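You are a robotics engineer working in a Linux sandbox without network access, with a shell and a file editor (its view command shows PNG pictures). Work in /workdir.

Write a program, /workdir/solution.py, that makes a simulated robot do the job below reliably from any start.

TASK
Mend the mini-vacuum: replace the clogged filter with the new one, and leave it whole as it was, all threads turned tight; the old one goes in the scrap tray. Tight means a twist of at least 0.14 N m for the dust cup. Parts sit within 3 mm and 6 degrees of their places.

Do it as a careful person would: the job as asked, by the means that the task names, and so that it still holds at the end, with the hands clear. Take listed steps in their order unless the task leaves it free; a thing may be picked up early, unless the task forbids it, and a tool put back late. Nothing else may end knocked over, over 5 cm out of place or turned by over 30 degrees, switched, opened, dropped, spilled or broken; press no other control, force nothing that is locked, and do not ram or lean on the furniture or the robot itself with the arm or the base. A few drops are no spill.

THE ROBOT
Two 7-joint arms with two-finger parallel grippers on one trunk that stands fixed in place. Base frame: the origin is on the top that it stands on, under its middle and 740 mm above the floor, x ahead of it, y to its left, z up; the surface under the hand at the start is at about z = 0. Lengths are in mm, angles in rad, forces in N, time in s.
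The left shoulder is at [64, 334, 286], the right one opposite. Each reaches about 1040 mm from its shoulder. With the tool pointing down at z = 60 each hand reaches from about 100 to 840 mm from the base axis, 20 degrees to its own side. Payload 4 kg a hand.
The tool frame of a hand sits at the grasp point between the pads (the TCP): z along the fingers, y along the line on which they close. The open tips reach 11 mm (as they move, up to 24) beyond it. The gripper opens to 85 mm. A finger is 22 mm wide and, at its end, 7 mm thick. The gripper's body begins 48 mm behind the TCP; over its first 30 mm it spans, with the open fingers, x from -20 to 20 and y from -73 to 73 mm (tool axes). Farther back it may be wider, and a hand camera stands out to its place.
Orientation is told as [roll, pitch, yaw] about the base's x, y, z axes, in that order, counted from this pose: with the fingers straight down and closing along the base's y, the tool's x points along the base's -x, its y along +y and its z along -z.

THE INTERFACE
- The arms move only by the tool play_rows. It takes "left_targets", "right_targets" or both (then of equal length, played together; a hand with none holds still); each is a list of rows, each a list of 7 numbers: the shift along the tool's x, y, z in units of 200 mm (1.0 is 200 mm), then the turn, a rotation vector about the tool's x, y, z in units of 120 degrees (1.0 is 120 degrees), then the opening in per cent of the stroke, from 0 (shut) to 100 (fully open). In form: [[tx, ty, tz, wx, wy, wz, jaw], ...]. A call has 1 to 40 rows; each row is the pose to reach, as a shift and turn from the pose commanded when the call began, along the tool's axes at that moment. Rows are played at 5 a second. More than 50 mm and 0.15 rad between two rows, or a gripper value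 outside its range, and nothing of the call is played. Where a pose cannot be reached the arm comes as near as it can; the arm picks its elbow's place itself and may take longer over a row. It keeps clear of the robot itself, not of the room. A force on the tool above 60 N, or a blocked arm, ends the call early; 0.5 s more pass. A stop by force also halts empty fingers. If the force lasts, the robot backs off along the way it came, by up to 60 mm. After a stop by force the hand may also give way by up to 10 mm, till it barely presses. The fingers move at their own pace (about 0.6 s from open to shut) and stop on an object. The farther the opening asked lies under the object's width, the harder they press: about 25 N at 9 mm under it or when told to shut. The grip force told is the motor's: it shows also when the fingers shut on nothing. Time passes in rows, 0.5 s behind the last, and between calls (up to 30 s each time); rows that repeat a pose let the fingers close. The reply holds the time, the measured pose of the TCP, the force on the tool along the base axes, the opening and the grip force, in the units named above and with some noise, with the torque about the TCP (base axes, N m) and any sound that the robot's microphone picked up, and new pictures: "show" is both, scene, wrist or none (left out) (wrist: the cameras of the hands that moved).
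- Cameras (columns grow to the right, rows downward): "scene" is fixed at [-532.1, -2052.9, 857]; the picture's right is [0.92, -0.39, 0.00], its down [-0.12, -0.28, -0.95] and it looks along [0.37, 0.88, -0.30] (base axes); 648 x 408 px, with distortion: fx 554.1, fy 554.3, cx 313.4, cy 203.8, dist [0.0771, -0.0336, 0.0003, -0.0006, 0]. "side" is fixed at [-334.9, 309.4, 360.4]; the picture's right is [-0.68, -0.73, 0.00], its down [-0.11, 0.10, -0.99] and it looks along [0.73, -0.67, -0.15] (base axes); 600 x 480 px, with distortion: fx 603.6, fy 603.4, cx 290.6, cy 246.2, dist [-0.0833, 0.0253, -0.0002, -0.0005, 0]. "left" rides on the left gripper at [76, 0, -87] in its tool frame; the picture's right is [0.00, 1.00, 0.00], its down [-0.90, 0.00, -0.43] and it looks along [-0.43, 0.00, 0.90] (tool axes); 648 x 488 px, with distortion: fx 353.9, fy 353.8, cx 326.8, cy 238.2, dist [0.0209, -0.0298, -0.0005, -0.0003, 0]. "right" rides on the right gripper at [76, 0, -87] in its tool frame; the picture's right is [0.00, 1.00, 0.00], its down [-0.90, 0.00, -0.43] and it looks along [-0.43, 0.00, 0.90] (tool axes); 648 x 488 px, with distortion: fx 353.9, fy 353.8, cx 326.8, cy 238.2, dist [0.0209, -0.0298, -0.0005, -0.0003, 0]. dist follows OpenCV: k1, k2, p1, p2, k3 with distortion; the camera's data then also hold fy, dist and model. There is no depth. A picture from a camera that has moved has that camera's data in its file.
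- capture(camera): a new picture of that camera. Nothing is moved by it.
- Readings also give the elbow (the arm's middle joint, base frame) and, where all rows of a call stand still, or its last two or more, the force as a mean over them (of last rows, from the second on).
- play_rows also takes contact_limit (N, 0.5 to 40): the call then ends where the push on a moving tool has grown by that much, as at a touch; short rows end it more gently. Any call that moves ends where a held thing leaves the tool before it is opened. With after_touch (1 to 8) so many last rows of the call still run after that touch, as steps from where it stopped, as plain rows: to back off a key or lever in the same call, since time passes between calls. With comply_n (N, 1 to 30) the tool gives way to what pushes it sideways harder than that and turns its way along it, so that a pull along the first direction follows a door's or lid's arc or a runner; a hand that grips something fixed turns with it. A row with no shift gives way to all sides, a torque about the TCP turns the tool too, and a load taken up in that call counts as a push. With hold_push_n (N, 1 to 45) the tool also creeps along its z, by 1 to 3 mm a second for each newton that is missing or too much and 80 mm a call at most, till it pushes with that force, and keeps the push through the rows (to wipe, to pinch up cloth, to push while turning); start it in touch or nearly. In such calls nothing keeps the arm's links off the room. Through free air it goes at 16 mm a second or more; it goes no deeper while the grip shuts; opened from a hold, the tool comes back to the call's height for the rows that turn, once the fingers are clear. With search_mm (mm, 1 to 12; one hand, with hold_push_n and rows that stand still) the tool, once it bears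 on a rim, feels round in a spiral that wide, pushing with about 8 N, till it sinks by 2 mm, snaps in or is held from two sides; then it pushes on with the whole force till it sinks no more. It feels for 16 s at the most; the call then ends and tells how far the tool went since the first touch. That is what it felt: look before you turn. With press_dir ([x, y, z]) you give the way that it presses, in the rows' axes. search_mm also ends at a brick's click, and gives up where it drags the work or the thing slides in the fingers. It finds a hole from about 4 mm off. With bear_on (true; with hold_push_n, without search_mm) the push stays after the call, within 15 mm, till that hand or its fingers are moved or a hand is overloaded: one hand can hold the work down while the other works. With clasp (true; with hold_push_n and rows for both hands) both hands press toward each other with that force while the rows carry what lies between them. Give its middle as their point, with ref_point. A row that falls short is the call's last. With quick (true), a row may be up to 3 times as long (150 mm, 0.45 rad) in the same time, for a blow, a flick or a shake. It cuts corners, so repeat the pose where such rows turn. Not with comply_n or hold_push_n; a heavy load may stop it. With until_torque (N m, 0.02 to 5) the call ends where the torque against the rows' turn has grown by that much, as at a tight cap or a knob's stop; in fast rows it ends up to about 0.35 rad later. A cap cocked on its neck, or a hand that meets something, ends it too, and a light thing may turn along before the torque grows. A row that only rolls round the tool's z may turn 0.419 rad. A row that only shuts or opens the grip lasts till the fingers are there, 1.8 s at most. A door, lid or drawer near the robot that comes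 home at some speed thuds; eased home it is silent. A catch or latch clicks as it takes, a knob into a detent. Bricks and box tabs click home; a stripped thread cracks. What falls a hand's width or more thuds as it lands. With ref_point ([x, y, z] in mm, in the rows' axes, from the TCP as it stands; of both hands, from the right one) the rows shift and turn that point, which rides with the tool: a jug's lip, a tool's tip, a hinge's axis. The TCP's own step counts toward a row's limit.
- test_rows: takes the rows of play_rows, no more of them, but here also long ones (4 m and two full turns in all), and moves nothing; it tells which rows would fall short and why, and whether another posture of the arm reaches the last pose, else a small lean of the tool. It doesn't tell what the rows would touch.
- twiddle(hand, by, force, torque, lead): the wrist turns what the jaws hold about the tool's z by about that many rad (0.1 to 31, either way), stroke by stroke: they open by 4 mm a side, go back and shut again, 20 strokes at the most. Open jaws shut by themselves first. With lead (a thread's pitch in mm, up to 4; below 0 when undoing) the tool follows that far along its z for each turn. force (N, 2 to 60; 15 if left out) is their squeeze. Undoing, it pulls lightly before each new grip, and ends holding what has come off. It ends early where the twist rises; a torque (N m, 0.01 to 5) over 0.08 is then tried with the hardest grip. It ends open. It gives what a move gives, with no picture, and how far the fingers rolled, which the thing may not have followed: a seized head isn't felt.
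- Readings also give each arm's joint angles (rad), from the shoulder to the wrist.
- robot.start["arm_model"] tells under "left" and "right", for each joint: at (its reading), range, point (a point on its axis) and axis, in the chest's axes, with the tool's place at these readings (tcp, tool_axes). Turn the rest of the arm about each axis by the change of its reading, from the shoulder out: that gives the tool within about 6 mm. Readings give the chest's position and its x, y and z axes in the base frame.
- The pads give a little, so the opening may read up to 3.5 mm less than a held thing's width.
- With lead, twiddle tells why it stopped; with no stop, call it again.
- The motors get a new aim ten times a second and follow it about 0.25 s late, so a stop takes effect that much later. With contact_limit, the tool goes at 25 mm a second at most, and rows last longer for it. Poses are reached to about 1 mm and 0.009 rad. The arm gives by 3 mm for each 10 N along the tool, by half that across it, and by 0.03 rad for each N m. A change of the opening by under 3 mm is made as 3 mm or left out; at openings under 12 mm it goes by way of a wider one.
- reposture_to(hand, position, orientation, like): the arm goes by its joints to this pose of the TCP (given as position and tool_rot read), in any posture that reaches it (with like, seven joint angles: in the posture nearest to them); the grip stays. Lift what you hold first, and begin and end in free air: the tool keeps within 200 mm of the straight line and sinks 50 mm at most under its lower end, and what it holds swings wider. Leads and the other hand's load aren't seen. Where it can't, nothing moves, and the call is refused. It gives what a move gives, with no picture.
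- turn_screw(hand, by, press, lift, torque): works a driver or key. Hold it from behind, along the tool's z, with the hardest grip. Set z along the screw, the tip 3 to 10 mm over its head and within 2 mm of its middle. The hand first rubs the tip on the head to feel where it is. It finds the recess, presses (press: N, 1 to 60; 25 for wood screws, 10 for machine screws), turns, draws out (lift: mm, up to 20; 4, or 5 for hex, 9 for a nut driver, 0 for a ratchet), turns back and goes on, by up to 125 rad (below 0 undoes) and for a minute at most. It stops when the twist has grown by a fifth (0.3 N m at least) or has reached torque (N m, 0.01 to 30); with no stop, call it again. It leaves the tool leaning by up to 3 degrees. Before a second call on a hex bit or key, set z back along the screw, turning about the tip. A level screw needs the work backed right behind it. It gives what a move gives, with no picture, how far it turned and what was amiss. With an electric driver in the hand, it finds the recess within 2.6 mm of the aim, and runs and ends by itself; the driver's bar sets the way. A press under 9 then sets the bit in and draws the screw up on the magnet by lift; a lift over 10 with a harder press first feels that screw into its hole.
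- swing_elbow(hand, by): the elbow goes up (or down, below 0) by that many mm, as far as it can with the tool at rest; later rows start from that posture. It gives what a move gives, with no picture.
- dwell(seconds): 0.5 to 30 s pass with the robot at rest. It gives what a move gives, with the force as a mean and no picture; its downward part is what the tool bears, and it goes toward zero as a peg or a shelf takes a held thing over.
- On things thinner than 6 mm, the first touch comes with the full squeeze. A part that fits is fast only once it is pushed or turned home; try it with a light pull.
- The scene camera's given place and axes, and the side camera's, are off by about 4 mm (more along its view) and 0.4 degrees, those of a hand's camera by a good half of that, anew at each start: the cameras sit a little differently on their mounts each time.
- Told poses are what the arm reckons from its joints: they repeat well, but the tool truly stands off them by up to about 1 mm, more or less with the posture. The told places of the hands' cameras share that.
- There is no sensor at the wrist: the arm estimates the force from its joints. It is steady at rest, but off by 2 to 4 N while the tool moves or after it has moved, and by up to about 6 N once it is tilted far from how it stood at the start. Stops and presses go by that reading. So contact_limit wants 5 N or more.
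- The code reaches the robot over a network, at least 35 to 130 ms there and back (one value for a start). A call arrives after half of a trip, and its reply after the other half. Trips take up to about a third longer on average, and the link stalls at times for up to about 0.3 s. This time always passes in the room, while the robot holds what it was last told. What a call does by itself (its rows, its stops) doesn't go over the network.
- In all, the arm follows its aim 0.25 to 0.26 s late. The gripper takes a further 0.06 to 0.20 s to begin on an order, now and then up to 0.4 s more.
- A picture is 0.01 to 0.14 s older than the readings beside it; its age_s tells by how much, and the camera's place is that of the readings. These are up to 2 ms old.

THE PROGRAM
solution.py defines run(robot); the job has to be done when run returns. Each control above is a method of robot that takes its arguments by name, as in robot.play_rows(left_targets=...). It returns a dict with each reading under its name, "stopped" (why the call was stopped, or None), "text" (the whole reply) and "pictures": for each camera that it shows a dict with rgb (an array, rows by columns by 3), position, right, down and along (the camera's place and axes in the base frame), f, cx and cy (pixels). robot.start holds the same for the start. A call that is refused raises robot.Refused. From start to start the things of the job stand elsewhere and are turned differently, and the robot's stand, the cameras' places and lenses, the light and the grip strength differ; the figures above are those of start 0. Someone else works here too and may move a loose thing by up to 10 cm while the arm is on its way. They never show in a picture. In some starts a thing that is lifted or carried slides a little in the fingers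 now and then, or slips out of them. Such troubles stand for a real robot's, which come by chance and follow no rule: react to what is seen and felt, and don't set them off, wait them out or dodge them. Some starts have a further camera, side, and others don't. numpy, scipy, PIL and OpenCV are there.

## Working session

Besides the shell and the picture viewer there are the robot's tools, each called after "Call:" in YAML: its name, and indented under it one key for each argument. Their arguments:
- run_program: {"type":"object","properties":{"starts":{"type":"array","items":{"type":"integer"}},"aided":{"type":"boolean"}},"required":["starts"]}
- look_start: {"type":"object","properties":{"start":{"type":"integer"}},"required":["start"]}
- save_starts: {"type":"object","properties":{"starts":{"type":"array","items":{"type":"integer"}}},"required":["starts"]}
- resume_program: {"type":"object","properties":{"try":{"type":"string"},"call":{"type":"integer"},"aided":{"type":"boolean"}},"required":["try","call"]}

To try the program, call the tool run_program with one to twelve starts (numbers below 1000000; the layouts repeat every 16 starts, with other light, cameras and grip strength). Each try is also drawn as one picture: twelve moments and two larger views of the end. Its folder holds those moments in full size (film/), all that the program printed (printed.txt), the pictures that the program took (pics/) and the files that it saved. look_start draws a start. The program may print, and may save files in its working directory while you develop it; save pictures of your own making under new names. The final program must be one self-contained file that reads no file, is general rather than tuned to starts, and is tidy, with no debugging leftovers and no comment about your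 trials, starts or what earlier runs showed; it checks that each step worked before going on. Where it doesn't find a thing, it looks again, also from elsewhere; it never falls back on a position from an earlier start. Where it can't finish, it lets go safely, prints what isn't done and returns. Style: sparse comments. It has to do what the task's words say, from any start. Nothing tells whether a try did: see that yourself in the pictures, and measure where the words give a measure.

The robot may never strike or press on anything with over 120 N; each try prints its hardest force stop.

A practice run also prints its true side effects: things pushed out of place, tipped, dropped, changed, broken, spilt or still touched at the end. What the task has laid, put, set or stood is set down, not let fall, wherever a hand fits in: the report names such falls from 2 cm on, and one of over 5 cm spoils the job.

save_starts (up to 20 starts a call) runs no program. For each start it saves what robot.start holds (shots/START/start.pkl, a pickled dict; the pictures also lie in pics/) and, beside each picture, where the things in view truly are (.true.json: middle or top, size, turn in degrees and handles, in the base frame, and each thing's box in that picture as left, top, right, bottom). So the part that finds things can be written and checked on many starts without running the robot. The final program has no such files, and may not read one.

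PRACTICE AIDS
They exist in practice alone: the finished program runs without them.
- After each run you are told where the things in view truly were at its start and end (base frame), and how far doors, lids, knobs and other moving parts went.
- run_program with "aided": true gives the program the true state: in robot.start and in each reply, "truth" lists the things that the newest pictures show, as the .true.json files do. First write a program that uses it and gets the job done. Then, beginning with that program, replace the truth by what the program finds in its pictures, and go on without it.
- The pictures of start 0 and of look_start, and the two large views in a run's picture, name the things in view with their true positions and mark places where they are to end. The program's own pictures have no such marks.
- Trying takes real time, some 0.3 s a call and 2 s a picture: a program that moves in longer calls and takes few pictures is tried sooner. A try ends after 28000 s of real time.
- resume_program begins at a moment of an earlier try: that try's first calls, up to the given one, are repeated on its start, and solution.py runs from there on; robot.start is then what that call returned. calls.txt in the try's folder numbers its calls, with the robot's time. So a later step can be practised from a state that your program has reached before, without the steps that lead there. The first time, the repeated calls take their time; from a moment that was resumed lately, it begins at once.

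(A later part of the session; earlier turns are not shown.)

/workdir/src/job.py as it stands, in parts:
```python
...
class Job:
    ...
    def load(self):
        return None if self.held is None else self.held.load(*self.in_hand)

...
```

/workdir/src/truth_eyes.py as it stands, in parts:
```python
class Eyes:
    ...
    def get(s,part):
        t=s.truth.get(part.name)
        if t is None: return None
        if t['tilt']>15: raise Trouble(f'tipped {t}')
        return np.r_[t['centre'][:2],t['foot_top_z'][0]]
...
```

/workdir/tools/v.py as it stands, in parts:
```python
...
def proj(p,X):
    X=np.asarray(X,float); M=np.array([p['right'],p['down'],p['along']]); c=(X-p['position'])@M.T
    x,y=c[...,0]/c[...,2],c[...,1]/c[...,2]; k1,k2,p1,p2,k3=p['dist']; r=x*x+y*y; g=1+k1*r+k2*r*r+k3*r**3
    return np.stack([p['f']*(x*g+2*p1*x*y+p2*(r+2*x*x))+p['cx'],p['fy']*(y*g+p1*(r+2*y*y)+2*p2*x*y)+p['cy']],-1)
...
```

View /workdir/view/a.png

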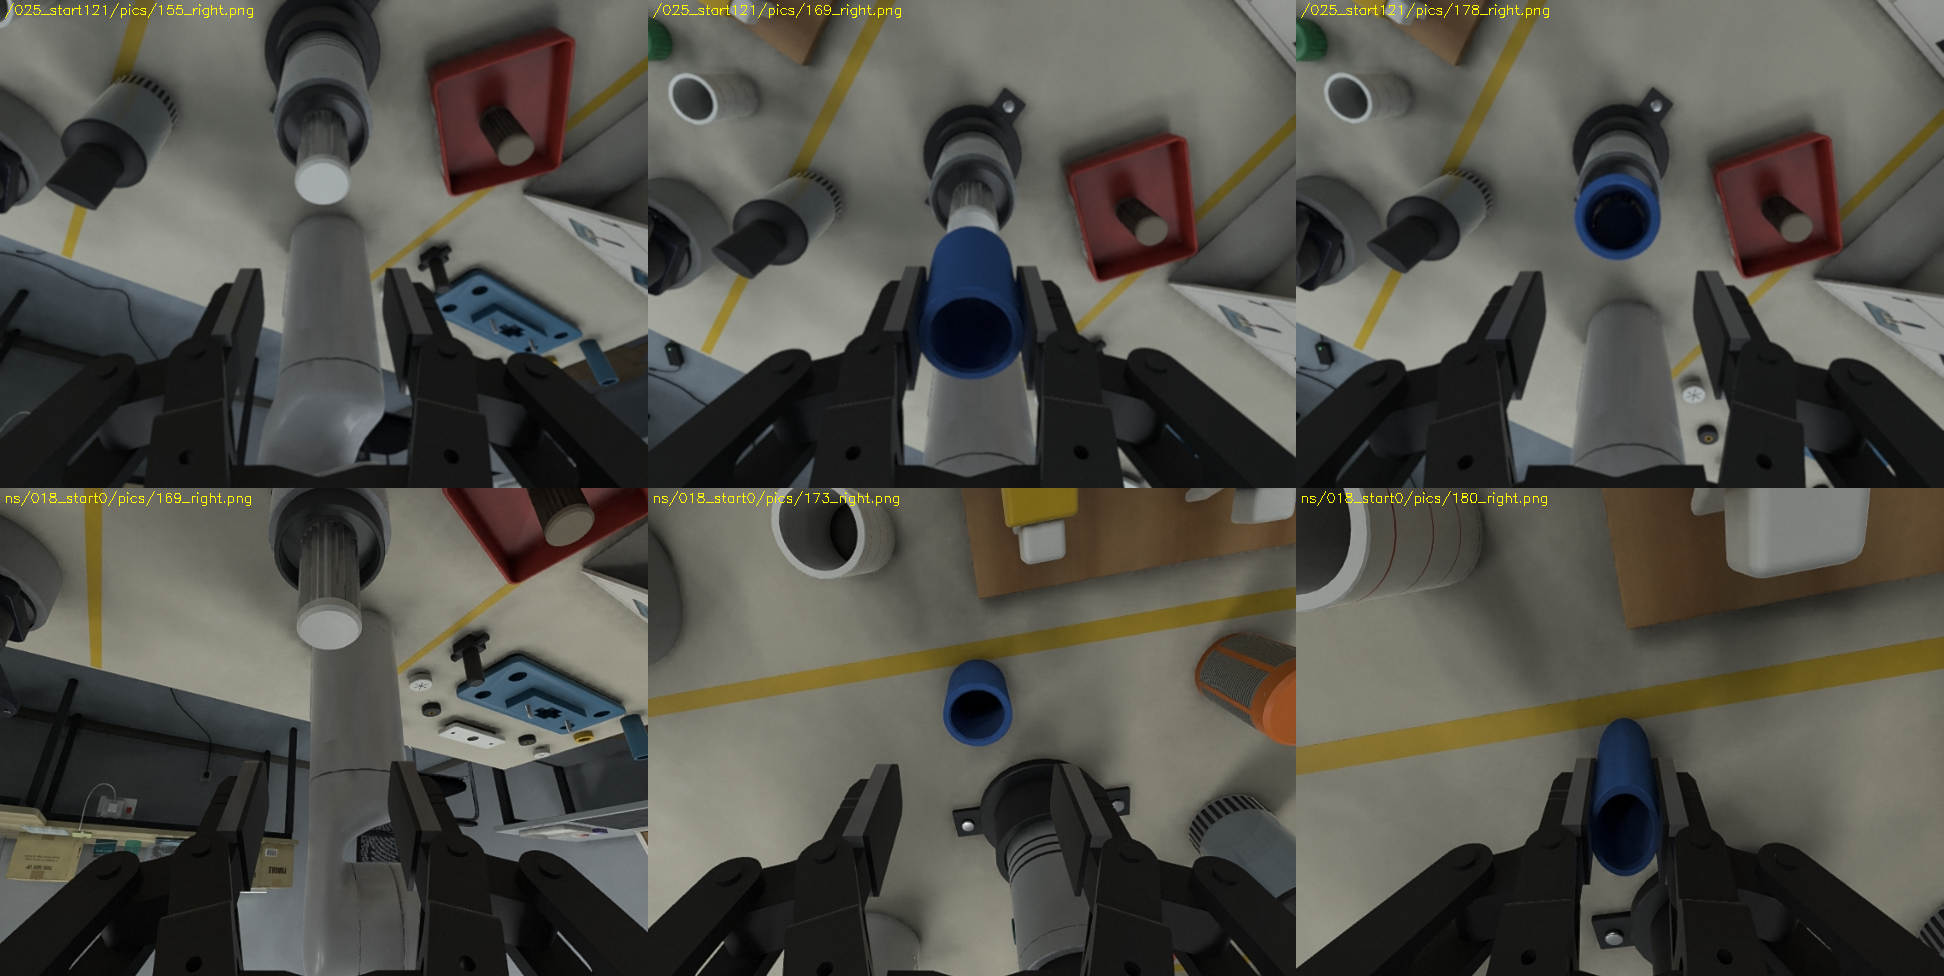

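```bash
cd /workdir && cat > tools/moved.py <<'E'
import json,glob,sys,numpy as np
def lay(i):
    T={}
    for f in glob.glob(f'/workdir/shots/{i}/pics/*.true.json'):
        for t in json.load(open(f))['things']: T[t['name']]=t
    return T
for d in sorted(sum([glob.glob(f'/workdir/runs/{a}*') for a in sys.argv[1:]],[])):
    try: s=json.load(open(d+'/shots.json'))
    except Exception: continue
    T=lay(int(d.split('start')[1])%16); seen={}
    for k,v in s.items():
        for t in v['truth'] or []:
            if 'centre' not in t: continue
            n=t['name']; o=seen.get(n,T.get(n))
            if o is not None and 'centre' in o:
                dd=np.subtract(t['centre'],o['centre'])
                if np.hypot(*dd[:2])>6 and abs(dd[2])<3 and (n not in('dust cup','crevice nozzle','mesh shroud','foam sleeve','clogged filter','new filter') or t['foot_top_z'][0]<6): print(d[-14:],k,v['who'],n,o['centre'],t['centre'])
            seen[n]=t
E
python3 tools/moved.py 022 024 025
```

```text
uns/022_start1 20 grasp<unscrew cloth gripper [90.0, -450.0, 8.0] [15.0, -450.0, 8.0]
uns/022_start1 33 feel_in_hand<lift cloth gripper [15.0, -450.0, 8.0] [90.0, -450.0, 8.0]
uns/022_start1 94 feel_in_hand<lower cloth gripper [90.0, -450.0, 8.0] [15.0, -450.0, 8.0]
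uns/022_start1 94 feel_in_hand<lower cloth gripper [15.0, -450.0, 8.0] [-40.0, -510.0, 8.0]
uns/022_start1 99 let_go<put cloth gripper [-40.0, -510.0, 8.0] [90.0, -450.0, 8.0]
uns/022_start1 99 let_go<put cloth gripper [90.0, -450.0, 8.0] [15.0, -450.0, 8.0]
uns/022_start1 189 let_go<screw_on cloth gripper [15.0, -450.0, 8.0] [90.0, -450.0, 8.0]
uns/022_start2 52 feel_in_hand<grasp cloth gripper [-35.0, -450.0, 8.0] [40.0, -450.0, 8.0]
uns/022_start2 94 feel_in_hand<lower cloth gripper [40.0, -450.0, 8.0] [-35.0, -450.0, 8.0]
uns/022_start2 99 let_go<put cloth gripper [-35.0, -450.0, 8.0] [40.0, -450.0, 8.0]
uns/022_start2 99 let_go<put cloth gripper [40.0, -450.0, 8.0] [-35.0, -450.0, 8.0]
uns/022_start2 187 let_go<screw_on cloth gripper [-35.0, -450.0, 8.0] [40.0, -450.0, 8.0]
uns/022_start3 94 feel_in_hand<lower cloth gripper [40.0, -450.0, 8.0] [-35.0, -450.0, 8.0]
uns/022_start3 99 let_go<put cloth gripper [-35.0, -450.0, 8.0] [40.0, -450.0, 8.0]
uns/022_start3 99 let_go<put cloth gripper [40.0, -450.0, 8.0] [-35.0, -450.0, 8.0]
uns/022_start3 168 feel_in_hand<grasp cloth gripper [-35.0, -450.0, 8.0] [40.0, -450.0, 8.0]
uns/022_start7 94 feel_in_hand<lower cloth gripper [90.0, -550.0, 8.0] [15.0, -550.0, 8.0]
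uns/022_start7 99 let_go<put cloth gripper [15.0, -550.0, 8.0] [90.0, -550.0, 8.0]
uns/022_start7 99 let_go<put cloth gripper [90.0, -550.0, 8.0] [15.0, -550.0, 8.0]
uns/022_start7 105  cloth gripper [15.0, -550.0, 8.0] [90.0, -550.0, 8.0]
uns/022_start7 105  cloth gripper [90.0, -550.0, 8.0] [15.0, -550.0, 8.0]
uns/022_start7 106  cloth gripper [15.0, -550.0, 8.0] [90.0, -550.0, 8.0]
uns/022_start7 106  cloth gripper [90.0, -550.0, 8.0] [15.0, -550.0, 8.0]
uns/022_start7 107  cloth gripper [15.0, -550.0, 8.0] [90.0, -550.0, 8.0]
uns/022_start7 107  cloth gripper [90.0, -550.0, 8.0] [15.0, -550.0, 8.0]
ns/024_start10 106 feel_in_hand<lower cloth gripper [140.0, -550.0, 8.0] [65.0, -550.0, 8.0]
ns/024_start10 106 feel_in_hand<lower cloth gripper [65.0, -550.0, 8.0] [10.0, -610.0, 8.0]
ns/024_start10 111 let_go<put cloth gripper [10.0, -610.0, 8.0] [140.0, -550.0, 8.0]
ns/024_start10 111 let_go<put cloth gripper [140.0, -550.0, 8.0] [65.0, -550.0, 8.0]
ns/024_start10 111 let_go<put cloth gripper [65.0, -550.0, 8.0] [10.0, -610.0, 8.0]
ns/024_start10 114 grasp<transfer cloth gripper [10.0, -610.0, 8.0] [140.0, -550.0, 8.0]
ns/024_start10 114 grasp<transfer cloth gripper [140.0, -550.0, 8.0] [65.0, -550.0, 8.0]
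ns/024_start10 118 feel_in_hand<grasp cloth gripper [65.0, -550.0, 8.0] [140.0, -550.0, 8.0]
ns/024_start10 118 feel_in_hand<grasp cloth gripper [140.0, -550.0, 8.0] [65.0, -550.0, 8.0]
ns/024_start10 121 feel_in_hand<lift cloth gripper [65.0, -550.0, 8.0] [140.0, -550.0, 8.0]
ns/024_start10 121 feel_in_hand<lift cloth gripper [140.0, -550.0, 8.0] [65.0, -550.0, 8.0]
ns/024_start10 178 feel_in_hand<grasp cloth gripper [65.0, -550.0, 8.0] [140.0, -550.0, 8.0]
ns/024_start11 105 feel_in_hand<lower cloth gripper [140.0, -500.0, 8.0] [65.0, -500.0, 8.0]
ns/024_start11 105 feel_in_hand<lower cloth gripper [65.0, -500.0, 8.0] [10.0, -560.0, 8.0]
ns/024_start11 110 let_go<put cloth gripper [10.0, -560.0, 8.0] [140.0, -500.0, 8.0]
ns/024_start11 110 let_go<put cloth gripper [140.0, -500.0, 8.0] [65.0, -500.0, 8.0]
ns/024_start11 110 let_go<put cloth gripper [65.0, -500.0, 8.0] [10.0, -560.0, 8.0]
ns/024_start11 113 grasp<transfer cloth gripper [10.0, -560.0, 8.0] [140.0, -500.0, 8.0]
ns/024_start11 113 grasp<transfer cloth gripper [140.0, -500.0, 8.0] [65.0, -500.0, 8.0]
ns/024_start11 117 feel_in_hand<grasp cloth gripper [65.0, -500.0, 8.0] [140.0, -500.0, 8.0]
ns/024_start11 117 feel_in_hand<grasp cloth gripper [140.0, -500.0, 8.0] [65.0, -500.0, 8.0]
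ns/024_start11 120 feel_in_hand<lift cloth gripper [65.0, -500.0, 8.0] [140.0, -500.0, 8.0]
ns/024_start11 120 feel_in_hand<lift cloth gripper [140.0, -500.0, 8.0] [65.0, -500.0, 8.0]
ns/024_start11 178 feel_in_hand<grasp cloth gripper [65.0, -500.0, 8.0] [140.0, -500.0, 8.0]
ns/024_start12 114 grasp<transfer cloth gripper [140.0, -450.0, 8.0] [65.0, -450.0, 8.0]
ns/024_start12 114 grasp<transfer cloth gripper [65.0, -450.0, 8.0] [10.0, -510.0, 8.0]
ns/024_start12 118 feel_in_hand<grasp cloth gripper [10.0, -510.0, 8.0] [140.0, -450.0, 8.0]
ns/024_start12 118 feel_in_hand<grasp cloth gripper [140.0, -450.0, 8.0] [65.0, -450.0, 8.0]
ns/024_start12 118 feel_in_hand<grasp cloth gripper [65.0, -450.0, 8.0] [10.0, -510.0, 8.0]
ns/024_start12 121 feel_in_hand<lift cloth gripper [10.0, -510.0, 8.0] [140.0, -450.0, 8.0]
ns/024_start12 121 feel_in_hand<lift cloth gripper [140.0, -450.0, 8.0] [65.0, -450.0, 8.0]
ns/024_start12 121 feel_in_hand<lift cloth gripper [65.0, -450.0, 8.0] [10.0, -510.0, 8.0]
ns/024_start12 150 grasp<transfer cloth gripper [10.0, -510.0, 8.0] [140.0, -450.0, 8.0]
ns/024_start14 106 feel_in_hand<lower cloth gripper [40.0, -450.0, 8.0] [-35.0, -450.0, 8.0]
ns/024_start14 111 let_go<put cloth gripper [-35.0, -450.0, 8.0] [40.0, -450.0, 8.0]
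ns/024_start14 111 let_go<put cloth gripper [40.0, -450.0, 8.0] [-35.0, -450.0, 8.0]
ns/024_start14 114 grasp<transfer cloth gripper [-35.0, -450.0, 8.0] [40.0, -450.0, 8.0]
ns/024_start14 114 grasp<transfer cloth gripper [40.0, -450.0, 8.0] [-35.0, -450.0, 8.0]
ns/024_start14 118 feel_in_hand<grasp cloth gripper [-35.0, -450.0, 8.0] [40.0, -450.0, 8.0]
ns/024_start14 118 feel_in_hand<grasp cloth gripper [40.0, -450.0, 8.0] [-35.0, -450.0, 8.0]
ns/024_start14 121 feel_in_hand<lift cloth gripper [-35.0, -450.0, 8.0] [40.0, -450.0, 8.0]
ns/024_start14 121 feel_in_hand<lift cloth gripper [40.0, -450.0, 8.0] [-35.0, -450.0, 8.0]
ns/024_start14 184 feel_in_hand<lower cloth gripper [-35.0, -450.0, 8.0] [40.0, -450.0, 8.0]
ns/024_start15 113 grasp<transfer cloth gripper [90.0, -450.0, 8.0] [15.0, -450.0, 8.0]
ns/024_start15 113 grasp<transfer cloth gripper [15.0, -450.0, 8.0] [-40.0, -510.0, 8.0]
ns/024_start15 117 feel_in_hand<grasp cloth gripper [-40.0, -510.0, 8.0] [90.0, -450.0, 8.0]
ns/024_start15 117 feel_in_hand<grasp cloth gripper [90.0, -450.0, 8.0] [15.0, -450.0, 8.0]
ns/024_start15 117 feel_in_hand<grasp cloth gripper [15.0, -450.0, 8.0] [-40.0, -510.0, 8.0]
ns/024_start15 120 feel_in_hand<lift cloth gripper [-40.0, -510.0, 8.0] [90.0, -450.0, 8.0]
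ns/024_start15 120 feel_in_hand<lift cloth gripper [90.0, -450.0, 8.0] [15.0, -450.0, 8.0]
ns/024_start15 120 feel_in_hand<lift cloth gripper [15.0, -450.0, 8.0] [-40.0, -510.0, 8.0]
ns/024_start15 199 let_go<screw_on cloth gripper [-40.0, -510.0, 8.0] [90.0, -450.0, 8.0]
uns/024_start4 31 grasp<unscrew cloth gripper [90.0, -450.0, 8.0] [15.0, -450.0, 8.0]
uns/024_start4 44 feel_in_hand<lift cloth gripper [15.0, -450.0, 8.0] [90.0, -450.0, 8.0]
uns/024_start4 105 feel_in_hand<lower cloth gripper [90.0, -450.0, 8.0] [15.0, -450.0, 8.0]
uns/024_start4 105 feel_in_hand<lower cloth gripper [15.0, -450.0, 8.0] [-40.0, -510.0, 8.0]
uns/024_start4 110 let_go<put cloth gripper [-40.0, -510.0, 8.0] [90.0, -450.0, 8.0]
uns/024_start4 110 let_go<put cloth gripper [90.0, -450.0, 8.0] [15.0, -450.0, 8.0]
uns/024_start4 110 let_go<put cloth gripper [15.0, -450.0, 8.0] [-40.0, -510.0, 8.0]
uns/024_start4 120 feel_in_hand<lift cloth gripper [-40.0, -510.0, 8.0] [90.0, -450.0, 8.0]
uns/024_start5 41 feel_in_hand<unscrew cloth gripper [90.0, -450.0, 8.0] [15.0, -450.0, 8.0]
uns/024_start5 44 feel_in_hand<lift cloth gripper [15.0, -450.0, 8.0] [90.0, -450.0, 8.0]
uns/024_start5 47 feel_in_hand<lower cloth gripper [90.0, -450.0, 8.0] [15.0, -450.0, 8.0]
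uns/024_start5 52 let_go<put cloth gripper [15.0, -450.0, 8.0] [90.0, -450.0, 8.0]
uns/024_start5 52 let_go<put cloth gripper [90.0, -450.0, 8.0] [15.0, -450.0, 8.0]
uns/024_start5 63 feel_in_hand<grasp cloth gripper [15.0, -450.0, 8.0] [90.0, -450.0, 8.0]
uns/024_start5 113 grasp<transfer cloth gripper [90.0, -450.0, 8.0] [15.0, -450.0, 8.0]
uns/024_start5 113 grasp<transfer cloth gripper [15.0, -450.0, 8.0] [-40.0, -510.0, 8.0]
uns/024_start5 117 feel_in_hand<grasp cloth gripper [-40.0, -510.0, 8.0] [90.0, -450.0, 8.0]
uns/024_start5 117 feel_in_hand<grasp cloth gripper [90.0, -450.0, 8.0] [15.0, -450.0, 8.0]
uns/024_start5 117 feel_in_hand<grasp cloth gripper [15.0, -450.0, 8.0] [-40.0, -510.0, 8.0]
uns/024_start5 120 feel_in_hand<lift cloth gripper [-40.0, -510.0, 8.0] [90.0, -450.0, 8.0]
uns/024_start5 120 feel_in_hand<lift cloth gripper [90.0, -450.0, 8.0] [15.0, -450.0, 8.0]
uns/024_start5 120 feel_in_hand<lift cloth gripper [15.0, -450.0, 8.0] [-40.0, -510.0, 8.0]
uns/024_start5 174 grasp<screw_on cloth gripper [-40.0, -510.0, 8.0] [90.0, -450.0, 8.0]
uns/024_start5 178 feel_in_hand<grasp cloth gripper [90.0, -450.0, 8.0] [15.0, -450.0, 8.0]
uns/024_start5 181 feel_in_hand<lift cloth gripper [15.0, -450.0, 8.0] [90.0, -450.0, 8.0]
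uns/024_start6 6 survey cloth gripper [140.0, -450.0, 8.0] [65.0, -450.0, 8.0]
uns/024_start6 9 survey cloth gripper [65.0, -450.0, 8.0] [140.0, -450.0, 8.0]
uns/024_start6 36 feel_in_hand<grasp cloth gripper [140.0, -450.0, 8.0] [65.0, -450.0, 8.0]
uns/024_start6 42 feel_in_hand<unscrew cloth gripper [65.0, -450.0, 8.0] [140.0, -450.0, 8.0]
uns/024_start6 42 feel_in_hand<unscrew cloth gripper [140.0, -450.0, 8.0] [65.0, -450.0, 8.0]
uns/024_start6 45 feel_in_hand<lift cloth gripper [65.0, -450.0, 8.0] [140.0, -450.0, 8.0]
uns/024_start6 45 feel_in_hand<lift cloth gripper [140.0, -450.0, 8.0] [65.0, -450.0, 8.0]
uns/024_start6 48 feel_in_hand<lower cloth gripper [65.0, -450.0, 8.0] [140.0, -450.0, 8.0]
uns/024_start6 48 feel_in_hand<lower cloth gripper [140.0, -450.0, 8.0] [65.0, -450.0, 8.0]
uns/024_start6 53 let_go<put cloth gripper [65.0, -450.0, 8.0] [140.0, -450.0, 8.0]
uns/024_start6 53 let_go<put cloth gripper [140.0, -450.0, 8.0] [65.0, -450.0, 8.0]
uns/024_start6 64 feel_in_hand<grasp cloth gripper [65.0, -450.0, 8.0] [140.0, -450.0, 8.0]
uns/024_start6 106 feel_in_hand<lower cloth gripper [140.0, -450.0, 8.0] [65.0, -450.0, 8.0]
uns/024_start6 111 let_go<put cloth gripper [65.0, -450.0, 8.0] [140.0, -450.0, 8.0]
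uns/024_start6 111 let_go<put cloth gripper [140.0, -450.0, 8.0] [65.0, -450.0, 8.0]
uns/024_start6 119 grasp<transfer cloth gripper [65.0, -450.0, 8.0] [140.0, -450.0, 8.0]
uns/024_start6 119 grasp<transfer cloth gripper [140.0, -450.0, 8.0] [65.0, -450.0, 8.0]
uns/024_start6 119 grasp<transfer cloth gripper [65.0, -450.0, 8.0] [10.0, -510.0, 8.0]
uns/024_start6 123 feel_in_hand<grasp cloth gripper [10.0, -510.0, 8.0] [140.0, -450.0, 8.0]
uns/024_start6 123 feel_in_hand<grasp cloth gripper [140.0, -450.0, 8.0] [65.0, -450.0, 8.0]
uns/024_start6 123 feel_in_hand<grasp cloth gripper [65.0, -450.0, 8.0] [10.0, -510.0, 8.0]
uns/024_start6 126 feel_in_hand<lift cloth gripper [10.0, -510.0, 8.0] [140.0, -450.0, 8.0]
uns/024_start6 126 feel_in_hand<lift cloth gripper [140.0, -450.0, 8.0] [65.0, -450.0, 8.0]
uns/024_start6 126 feel_in_hand<lift cloth gripper [65.0, -450.0, 8.0] [10.0, -510.0, 8.0]
uns/024_start6 129 feel_in_hand<lower cloth gripper [10.0, -510.0, 8.0] [140.0, -450.0, 8.0]
uns/024_start6 181 grasp<screw_on cloth gripper [140.0, -450.0, 8.0] [65.0, -450.0, 8.0]
uns/024_start6 185 feel_in_hand<grasp cloth gripper [65.0, -450.0, 8.0] [140.0, -450.0, 8.0]
uns/024_start6 185 feel_in_hand<grasp cloth gripper [140.0, -450.0, 8.0] [65.0, -450.0, 8.0]
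uns/024_start6 188 feel_in_hand<lift cloth gripper [65.0, -450.0, 8.0] [140.0, -450.0, 8.0]
uns/024_start6 188 feel_in_hand<lift cloth gripper [140.0, -450.0, 8.0] [65.0, -450.0, 8.0]
uns/024_start6 206 let_go<screw_on cloth gripper [65.0, -450.0, 8.0] [140.0, -450.0, 8.0]
uns/024_start7 105 feel_in_hand<lower cloth gripper [90.0, -550.0, 8.0] [15.0, -550.0, 8.0]
uns/024_start7 110 let_go<put cloth gripper [15.0, -550.0, 8.0] [90.0, -550.0, 8.0]
uns/024_start7 110 let_go<put cloth gripper [90.0, -550.0, 8.0] [15.0, -550.0, 8.0]
uns/024_start7 113 grasp<transfer cloth gripper [15.0, -550.0, 8.0] [90.0, -550.0, 8.0]
uns/024_start7 113 grasp<transfer cloth gripper [90.0, -550.0, 8.0] [15.0, -550.0, 8.0]
uns/024_start7 113 grasp<transfer cloth gripper [15.0, -550.0, 8.0] [-40.0, -610.0, 8.0]
uns/024_start7 117 feel_in_hand<grasp cloth gripper [-40.0, -610.0, 8.0] [90.0, -550.0, 8.0]
uns/024_start7 117 feel_in_hand<grasp cloth gripper [90.0, -550.0, 8.0] [15.0, -550.0, 8.0]
uns/024_start7 117 feel_in_hand<grasp cloth gripper [15.0, -550.0, 8.0] [-40.0, -610.0, 8.0]
uns/024_start7 120 feel_in_hand<lift cloth gripper [-40.0, -610.0, 8.0] [90.0, -550.0, 8.0]
uns/024_start7 120 feel_in_hand<lift cloth gripper [90.0, -550.0, 8.0] [15.0, -550.0, 8.0]
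uns/024_start7 120 feel_in_hand<lift cloth gripper [15.0, -550.0, 8.0] [-40.0, -610.0, 8.0]
uns/024_start7 176 feel_in_hand<grasp cloth gripper [-40.0, -610.0, 8.0] [90.0, -550.0, 8.0]
uns/024_start8 32 grasp<unscrew cloth gripper [40.0, -450.0, 8.0] [-35.0, -450.0, 8.0]
uns/024_start8 36 feel_in_hand<grasp cloth gripper [-35.0, -450.0, 8.0] [40.0, -450.0, 8.0]
uns/024_start8 36 feel_in_hand<grasp cloth gripper [40.0, -450.0, 8.0] [-35.0, -450.0, 8.0]
uns/024_start8 42 feel_in_hand<unscrew cloth gripper [-35.0, -450.0, 8.0] [40.0, -450.0, 8.0]
uns/024_start8 106 feel_in_hand<lower cloth gripper [40.0, -450.0, 8.0] [-35.0, -450.0, 8.0]
uns/024_start8 111 let_go<put cloth gripper [-35.0, -450.0, 8.0] [40.0, -450.0, 8.0]
uns/024_start8 111 let_go<put cloth gripper [40.0, -450.0, 8.0] [-35.0, -450.0, 8.0]
uns/024_start8 175 grasp<screw_on cloth gripper [-35.0, -450.0, 8.0] [40.0, -450.0, 8.0]
uns/024_start9 32 grasp<unscrew cloth gripper [40.0, -450.0, 8.0] [-35.0, -450.0, 8.0]
uns/024_start9 36 feel_in_hand<grasp cloth gripper [-35.0, -450.0, 8.0] [40.0, -450.0, 8.0]
uns/024_start9 36 feel_in_hand<grasp cloth gripper [40.0, -450.0, 8.0] [-35.0, -450.0, 8.0]
uns/024_start9 42 feel_in_hand<unscrew cloth gripper [-35.0, -450.0, 8.0] [40.0, -450.0, 8.0]
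uns/024_start9 106 feel_in_hand<lower cloth gripper [40.0, -450.0, 8.0] [-35.0, -450.0, 8.0]
uns/024_start9 111 let_go<put cloth gripper [-35.0, -450.0, 8.0] [40.0, -450.0, 8.0]
uns/024_start9 111 let_go<put cloth gripper [40.0, -450.0, 8.0] [-35.0, -450.0, 8.0]
uns/024_start9 178 feel_in_hand<grasp cloth gripper [-35.0, -450.0, 8.0] [40.0, -450.0, 8.0]
uns/024_start9 200 let_go<screw_on cloth gripper [40.0, -450.0, 8.0] [-35.0, -450.0, 8.0]
s/025_start116 106 feel_in_hand<lower cloth gripper [90.0, -450.0, 8.0] [15.0, -450.0, 8.0]
s/025_start116 106 feel_in_hand<lower cloth gripper [15.0, -450.0, 8.0] [-40.0, -510.0, 8.0]
s/025_start116 111 let_go<put cloth gripper [-40.0, -510.0, 8.0] [90.0, -450.0, 8.0]
s/025_start116 111 let_go<put cloth gripper [90.0, -450.0, 8.0] [15.0, -450.0, 8.0]
s/025_start116 111 let_go<put cloth gripper [15.0, -450.0, 8.0] [-40.0, -510.0, 8.0]
s/025_start116 177 feel_in_hand<grasp cloth gripper [-40.0, -510.0, 8.0] [90.0, -450.0, 8.0]
s/025_start117 32 grasp<unscrew cloth gripper [90.0, -450.0, 8.0] [15.0, -450.0, 8.0]
s/025_start117 45 feel_in_hand<lift cloth gripper [15.0, -450.0, 8.0] [90.0, -450.0, 8.0]
s/025_start117 106 feel_in_hand<lower cloth gripper [90.0, -450.0, 8.0] [15.0, -450.0, 8.0]
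s/025_start117 114 grasp<transfer cloth gripper [15.0, -450.0, 8.0] [90.0, -450.0, 8.0]
s/025_start117 114 grasp<transfer cloth gripper [90.0, -450.0, 8.0] [15.0, -450.0, 8.0]
s/025_start117 118 feel_in_hand<grasp cloth gripper [15.0, -450.0, 8.0] [-40.0, -510.0, 8.0]
s/025_start117 121 feel_in_hand<lift cloth gripper [-40.0, -510.0, 8.0] [90.0, -450.0, 8.0]
s/025_start117 121 feel_in_hand<lift cloth gripper [90.0, -450.0, 8.0] [15.0, -450.0, 8.0]
s/025_start118 6 survey cloth gripper [140.0, -450.0, 8.0] [65.0, -450.0, 8.0]
s/025_start118 9 survey cloth gripper [65.0, -450.0, 8.0] [140.0, -450.0, 8.0]
s/025_start119 106 feel_in_hand<lower cloth gripper [90.0, -550.0, 8.0] [15.0, -550.0, 8.0]
s/025_start119 111 let_go<put cloth gripper [15.0, -550.0, 8.0] [90.0, -550.0, 8.0]
s/025_start119 111 let_go<put cloth gripper [90.0, -550.0, 8.0] [15.0, -550.0, 8.0]
s/025_start119 114 grasp<transfer cloth gripper [15.0, -550.0, 8.0] [90.0, -550.0, 8.0]
s/025_start119 114 grasp<transfer cloth gripper [90.0, -550.0, 8.0] [15.0, -550.0, 8.0]
s/025_start119 114 grasp<transfer cloth gripper [15.0, -550.0, 8.0] [-40.0, -610.0, 8.0]
s/025_start119 118 feel_in_hand<grasp cloth gripper [-40.0, -610.0, 8.0] [90.0, -550.0, 8.0]
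s/025_start119 118 feel_in_hand<grasp cloth gripper [90.0, -550.0, 8.0] [15.0, -550.0, 8.0]
s/025_start119 118 feel_in_hand<grasp cloth gripper [15.0, -550.0, 8.0] [-40.0, -610.0, 8.0]
s/025_start119 121 feel_in_hand<lift cloth gripper [-40.0, -610.0, 8.0] [90.0, -550.0, 8.0]
s/025_start119 121 feel_in_hand<lift cloth gripper [90.0, -550.0, 8.0] [15.0, -550.0, 8.0]
s/025_start119 121 feel_in_hand<lift cloth gripper [15.0, -550.0, 8.0] [-40.0, -610.0, 8.0]
s/025_start119 179 feel_in_hand<grasp cloth gripper [-40.0, -610.0, 8.0] [90.0, -550.0, 8.0]
s/025_start120 32 grasp<unscrew cloth gripper [40.0, -450.0, 8.0] [-35.0, -450.0, 8.0]
s/025_start120 36 feel_in_hand<grasp cloth gripper [-35.0, -450.0, 8.0] [40.0, -450.0, 8.0]
s/025_start120 36 feel_in_hand<grasp cloth gripper [40.0, -450.0, 8.0] [-35.0, -450.0, 8.0]
s/025_start120 42 feel_in_hand<unscrew cloth gripper [-35.0, -450.0, 8.0] [40.0, -450.0, 8.0]
s/025_start120 106 feel_in_hand<lower cloth gripper [40.0, -450.0, 8.0] [-35.0, -450.0, 8.0]
s/025_start120 111 let_go<put cloth gripper [-35.0, -450.0, 8.0] [40.0, -450.0, 8.0]
s/025_start120 111 let_go<put cloth gripper [40.0, -450.0, 8.0] [-35.0, -450.0, 8.0]
s/025_start120 173 grasp<screw_on cloth gripper [-35.0, -450.0, 8.0] [40.0, -450.0, 8.0]
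s/025_start121 32 grasp<unscrew cloth gripper [40.0, -450.0, 8.0] [-35.0, -450.0, 8.0]
s/025_start121 36 feel_in_hand<grasp cloth gripper [-35.0, -450.0, 8.0] [40.0, -450.0, 8.0]
s/025_start121 36 feel_in_hand<grasp cloth gripper [40.0, -450.0, 8.0] [-35.0, -450.0, 8.0]
s/025_start121 42 feel_in_hand<unscrew cloth gripper [-35.0, -450.0, 8.0] [40.0, -450.0, 8.0]
s/025_start121 42 feel_in_hand<unscrew cloth gripper [40.0, -450.0, 8.0] [-35.0, -450.0, 8.0]
s/025_start121 45 feel_in_hand<lift cloth gripper [-35.0, -450.0, 8.0] [40.0, -450.0, 8.0]
s/025_start121 48 feel_in_hand<lower cloth gripper [40.0, -450.0, 8.0] [-35.0, -450.0, 8.0]
s/025_start121 53 let_go<put cloth gripper [-35.0, -450.0, 8.0] [40.0, -450.0, 8.0]
s/025_start121 53 let_go<put cloth gripper [40.0, -450.0, 8.0] [-35.0, -450.0, 8.0]
s/025_start121 64 feel_in_hand<grasp cloth gripper [-35.0, -450.0, 8.0] [40.0, -450.0, 8.0]
s/025_start121 106 feel_in_hand<lower cloth gripper [40.0, -450.0, 8.0] [-35.0, -450.0, 8.0]
s/025_start121 111 let_go<put cloth gripper [-35.0, -450.0, 8.0] [40.0, -450.0, 8.0]
s/025_start121 111 let_go<put cloth gripper [40.0, -450.0, 8.0] [-35.0, -450.0, 8.0]
s/025_start122 106 feel_in_hand<lower cloth gripper [140.0, -550.0, 8.0] [65.0, -550.0, 8.0]
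s/025_start122 106 feel_in_hand<lower cloth gripper [65.0, -550.0, 8.0] [10.0, -610.0, 8.0]
s/025_start122 111 let_go<put cloth gripper [10.0, -610.0, 8.0] [140.0, -550.0, 8.0]
s/025_start122 111 let_go<put cloth gripper [140.0, -550.0, 8.0] [65.0, -550.0, 8.0]
s/025_start122 111 let_go<put cloth gripper [65.0, -550.0, 8.0] [10.0, -610.0, 8.0]
s/025_start122 114 grasp<transfer cloth gripper [10.0, -610.0, 8.0] [140.0, -550.0, 8.0]
s/025_start122 114 grasp<transfer cloth gripper [140.0, -550.0, 8.0] [65.0, -550.0, 8.0]
s/025_start122 118 feel_in_hand<grasp cloth gripper [65.0, -550.0, 8.0] [140.0, -550.0, 8.0]
s/025_start122 118 feel_in_hand<grasp cloth gripper [140.0, -550.0, 8.0] [65.0, -550.0, 8.0]
s/025_start122 121 feel_in_hand<lift cloth gripper [65.0, -550.0, 8.0] [140.0, -550.0, 8.0]
s/025_start122 121 feel_in_hand<lift cloth gripper [140.0, -550.0, 8.0] [65.0, -550.0, 8.0]
s/025_start122 178 feel_in_hand<grasp cloth gripper [65.0, -550.0, 8.0] [140.0, -550.0, 8.0]
s/025_start123 105 feel_in_hand<lower cloth gripper [140.0, -500.0, 8.0] [65.0, -500.0, 8.0]
s/025_start123 105 feel_in_hand<lower cloth gripper [65.0, -500.0, 8.0] [10.0, -560.0, 8.0]
s/025_start123 110 let_go<put cloth gripper [10.0, -560.0, 8.0] [140.0, -500.0, 8.0]
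s/025_start123 110 let_go<put cloth gripper [140.0, -500.0, 8.0] [65.0, -500.0, 8.0]
s/025_start123 110 let_go<put cloth gripper [65.0, -500.0, 8.0] [10.0, -560.0, 8.0]
s/025_start123 113 grasp<transfer cloth gripper [10.0, -560.0, 8.0] [140.0, -500.0, 8.0]
s/025_start123 113 grasp<transfer cloth gripper [140.0, -500.0, 8.0] [65.0, -500.0, 8.0]
s/025_start123 117 feel_in_hand<grasp cloth gripper [65.0, -500.0, 8.0] [140.0, -500.0, 8.0]
s/025_start123 117 feel_in_hand<grasp cloth gripper [140.0, -500.0, 8.0] [65.0, -500.0, 8.0]
s/025_start123 120 feel_in_hand<lift cloth gripper [65.0, -500.0, 8.0] [140.0, -500.0, 8.0]
s/025_start123 120 feel_in_hand<lift cloth gripper [140.0, -500.0, 8.0] [65.0, -500.0, 8.0]
s/025_start124 6 survey cloth gripper [140.0, -450.0, 8.0] [65.0, -450.0, 8.0]
s/025_start124 9 survey cloth gripper [65.0, -450.0, 8.0] [140.0, -450.0, 8.0]
s/025_start124 105 feel_in_hand<lower cloth gripper [140.0, -450.0, 8.0] [65.0, -450.0, 8.0]
s/025_start124 110 let_go<put cloth gripper [65.0, -450.0, 8.0] [140.0, -450.0, 8.0]
s/025_start124 110 let_go<put cloth gripper [140.0, -450.0, 8.0] [65.0, -450.0, 8.0]
s/025_start124 113 grasp<transfer cloth gripper [65.0, -450.0, 8.0] [140.0, -450.0, 8.0]
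s/025_start124 113 grasp<transfer cloth gripper [140.0, -450.0, 8.0] [65.0, -450.0, 8.0]
s/025_start124 113 grasp<transfer cloth gripper [65.0, -450.0, 8.0] [10.0, -510.0, 8.0]
s/025_start124 117 feel_in_hand<grasp cloth gripper [10.0, -510.0, 8.0] [140.0, -450.0, 8.0]
s/025_start124 117 feel_in_hand<grasp cloth gripper [140.0, -450.0, 8.0] [65.0, -450.0, 8.0]
s/025_start124 117 feel_in_hand<grasp cloth gripper [65.0, -450.0, 8.0] [10.0, -510.0, 8.0]
s/025_start124 120 feel_in_hand<lift cloth gripper [10.0, -510.0, 8.0] [140.0, -450.0, 8.0]
s/025_start124 120 feel_in_hand<lift cloth gripper [140.0, -450.0, 8.0] [65.0, -450.0, 8.0]
s/025_start124 120 feel_in_hand<lift cloth gripper [65.0, -450.0, 8.0] [10.0, -510.0, 8.0]
s/025_start124 151 grasp<transfer cloth gripper [10.0, -510.0, 8.0] [140.0, -450.0, 8.0]
s/025_start125 32 grasp<unscrew cloth gripper [90.0, -500.0, 8.0] [15.0, -500.0, 8.0]
s/025_start125 45 feel_in_hand<lift cloth gripper [15.0, -500.0, 8.0] [90.0, -500.0, 8.0]
s/025_start126 31 grasp<unscrew cloth gripper [40.0, -450.0, 8.0] [-35.0, -450.0, 8.0]
s/025_start126 35 feel_in_hand<grasp cloth gripper [-35.0, -450.0, 8.0] [40.0, -450.0, 8.0]
s/025_start126 35 feel_in_hand<grasp cloth gripper [40.0, -450.0, 8.0] [-35.0, -450.0, 8.0]
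s/025_start126 41 feel_in_hand<unscrew cloth gripper [-35.0, -450.0, 8.0] [40.0, -450.0, 8.0]
s/025_start126 105 feel_in_hand<lower cloth gripper [40.0, -450.0, 8.0] [-35.0, -450.0, 8.0]
s/025_start126 110 let_go<put cloth gripper [-35.0, -450.0, 8.0] [40.0, -450.0, 8.0]
s/025_start126 110 let_go<put cloth gripper [40.0, -450.0, 8.0] [-35.0, -450.0, 8.0]
s/025_start126 113 grasp<transfer cloth gripper [-35.0, -450.0, 8.0] [40.0, -450.0, 8.0]
s/025_start126 113 grasp<transfer cloth gripper [40.0, -450.0, 8.0] [-35.0, -450.0, 8.0]
s/025_start126 117 feel_in_hand<grasp cloth gripper [-35.0, -450.0, 8.0] [40.0, -450.0, 8.0]
s/025_start126 117 feel_in_hand<grasp cloth gripper [40.0, -450.0, 8.0] [-35.0, -450.0, 8.0]
s/025_start126 120 feel_in_hand<lift cloth gripper [-35.0, -450.0, 8.0] [40.0, -450.0, 8.0]
s/025_start126 120 feel_in_hand<lift cloth gripper [40.0, -450.0, 8.0] [-35.0, -450.0, 8.0]
s/025_start126 177 feel_in_hand<grasp cloth gripper [-35.0, -450.0, 8.0] [40.0, -450.0, 8.0]
s/025_start127 114 grasp<transfer cloth gripper [90.0, -450.0, 8.0] [15.0, -450.0, 8.0]
s/025_start127 114 grasp<transfer cloth gripper [15.0, -450.0, 8.0] [-40.0, -510.0, 8.0]
s/025_start127 118 feel_in_hand<grasp cloth gripper [-40.0, -510.0, 8.0] [90.0, -450.0, 8.0]
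s/025_start127 118 feel_in_hand<grasp cloth gripper [90.0, -450.0, 8.0] [15.0, -450.0, 8.0]
s/025_start127 118 feel_in_hand<grasp cloth gripper [15.0, -450.0, 8.0] [-40.0, -510.0, 8.0]
s/025_start127 121 feel_in_hand<lift cloth gripper [-40.0, -510.0, 8.0] [90.0, -450.0, 8.0]
s/025_start127 121 feel_in_hand<lift cloth gripper [90.0, -450.0, 8.0] [15.0, -450.0, 8.0]
s/025_start127 121 feel_in_hand<lift cloth gripper [15.0, -450.0, 8.0] [-40.0, -510.0, 8.0]
s/025_start127 175 grasp<screw_on cloth gripper [-40.0, -510.0, 8.0] [90.0, -450.0, 8.0]
```

```bash
cd /workdir && sed -i "s/if 'centre' not in t: continue/if 'centre' not in t or 'cloth' in t['name']: continue/" tools/moved.py
cat > tools/data.py <<'E'
import json,glob,numpy as np,cv2,sys
sys.path.insert(0,'/workdir/tools')
from v import load,proj
def runs(*p): return sorted(sum([glob.glob(f'/workdir/runs/{a}*') for a in p],[]),key=lambda d:(d.split('_')[0],int(d.split('start')[1])))
def shots(d):
    s=json.load(open(d+'/shots.json')); fs=[f for f in sorted(glob.glob(d+'/pics/*_right.png'),key=lambda f:int(f.split('/')[-1].split('_')[0])) if '/000_' not in f]
    out=[]
    for f,(k,v) in zip(fs,[kv for kv in s.items() if kv[1]['cam']=='right']):
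        v=dict(v); v['file']=f; v['n']=int(k); v['T']={t['name']:t for t in v['truth'] or []}; out.append(v)
    return out
def foot(t): return np.r_[t['centre'][:2],t['foot_top_z'][0]]
E
python3 - <<'E'
import sys; sys.path.insert(0,'tools')
from data import *
S=shots('runs/025_start120'); ims=[]
def crop(s,c,w,z):
    p=load(s['file']); u,v=proj(p,c).round().astype(int); im=cv2.copyMakeBorder(p['rgb'],200,200,200,200,0)[v+200-w:v+200+w,u+200-w:u+200+w,::-1]
    im=cv2.resize(im,(480,480),interpolation=cv2.INTER_CUBIC); return (255*(im/255.)**.65).astype(np.uint8)
for i,n,h,w in [(6,'dust cup',50,120),(12,'dust cup',55,90),(11,'dust cup',55,140),(13,'mesh shroud',30,80),(17,'mesh shroud',40,70),(16,'mesh shroud',40,130),(18,'foam sleeve',25,70),(22,'foam sleeve',25,60),(23,'clogged filter',35,70),(28,'new filter',35,60),(31,'new filter',-10,130),(32,'new filter',35,70)]:
    ims.append(crop(S[i],foot(S[i]['T'][n])+[0,0,h],w,0))
cv2.imwrite('view/a.png',np.vstack([np.hstack(ims[i:i+4]) for i in range(0,12,4)]))
E
```

```text
(no output)
```

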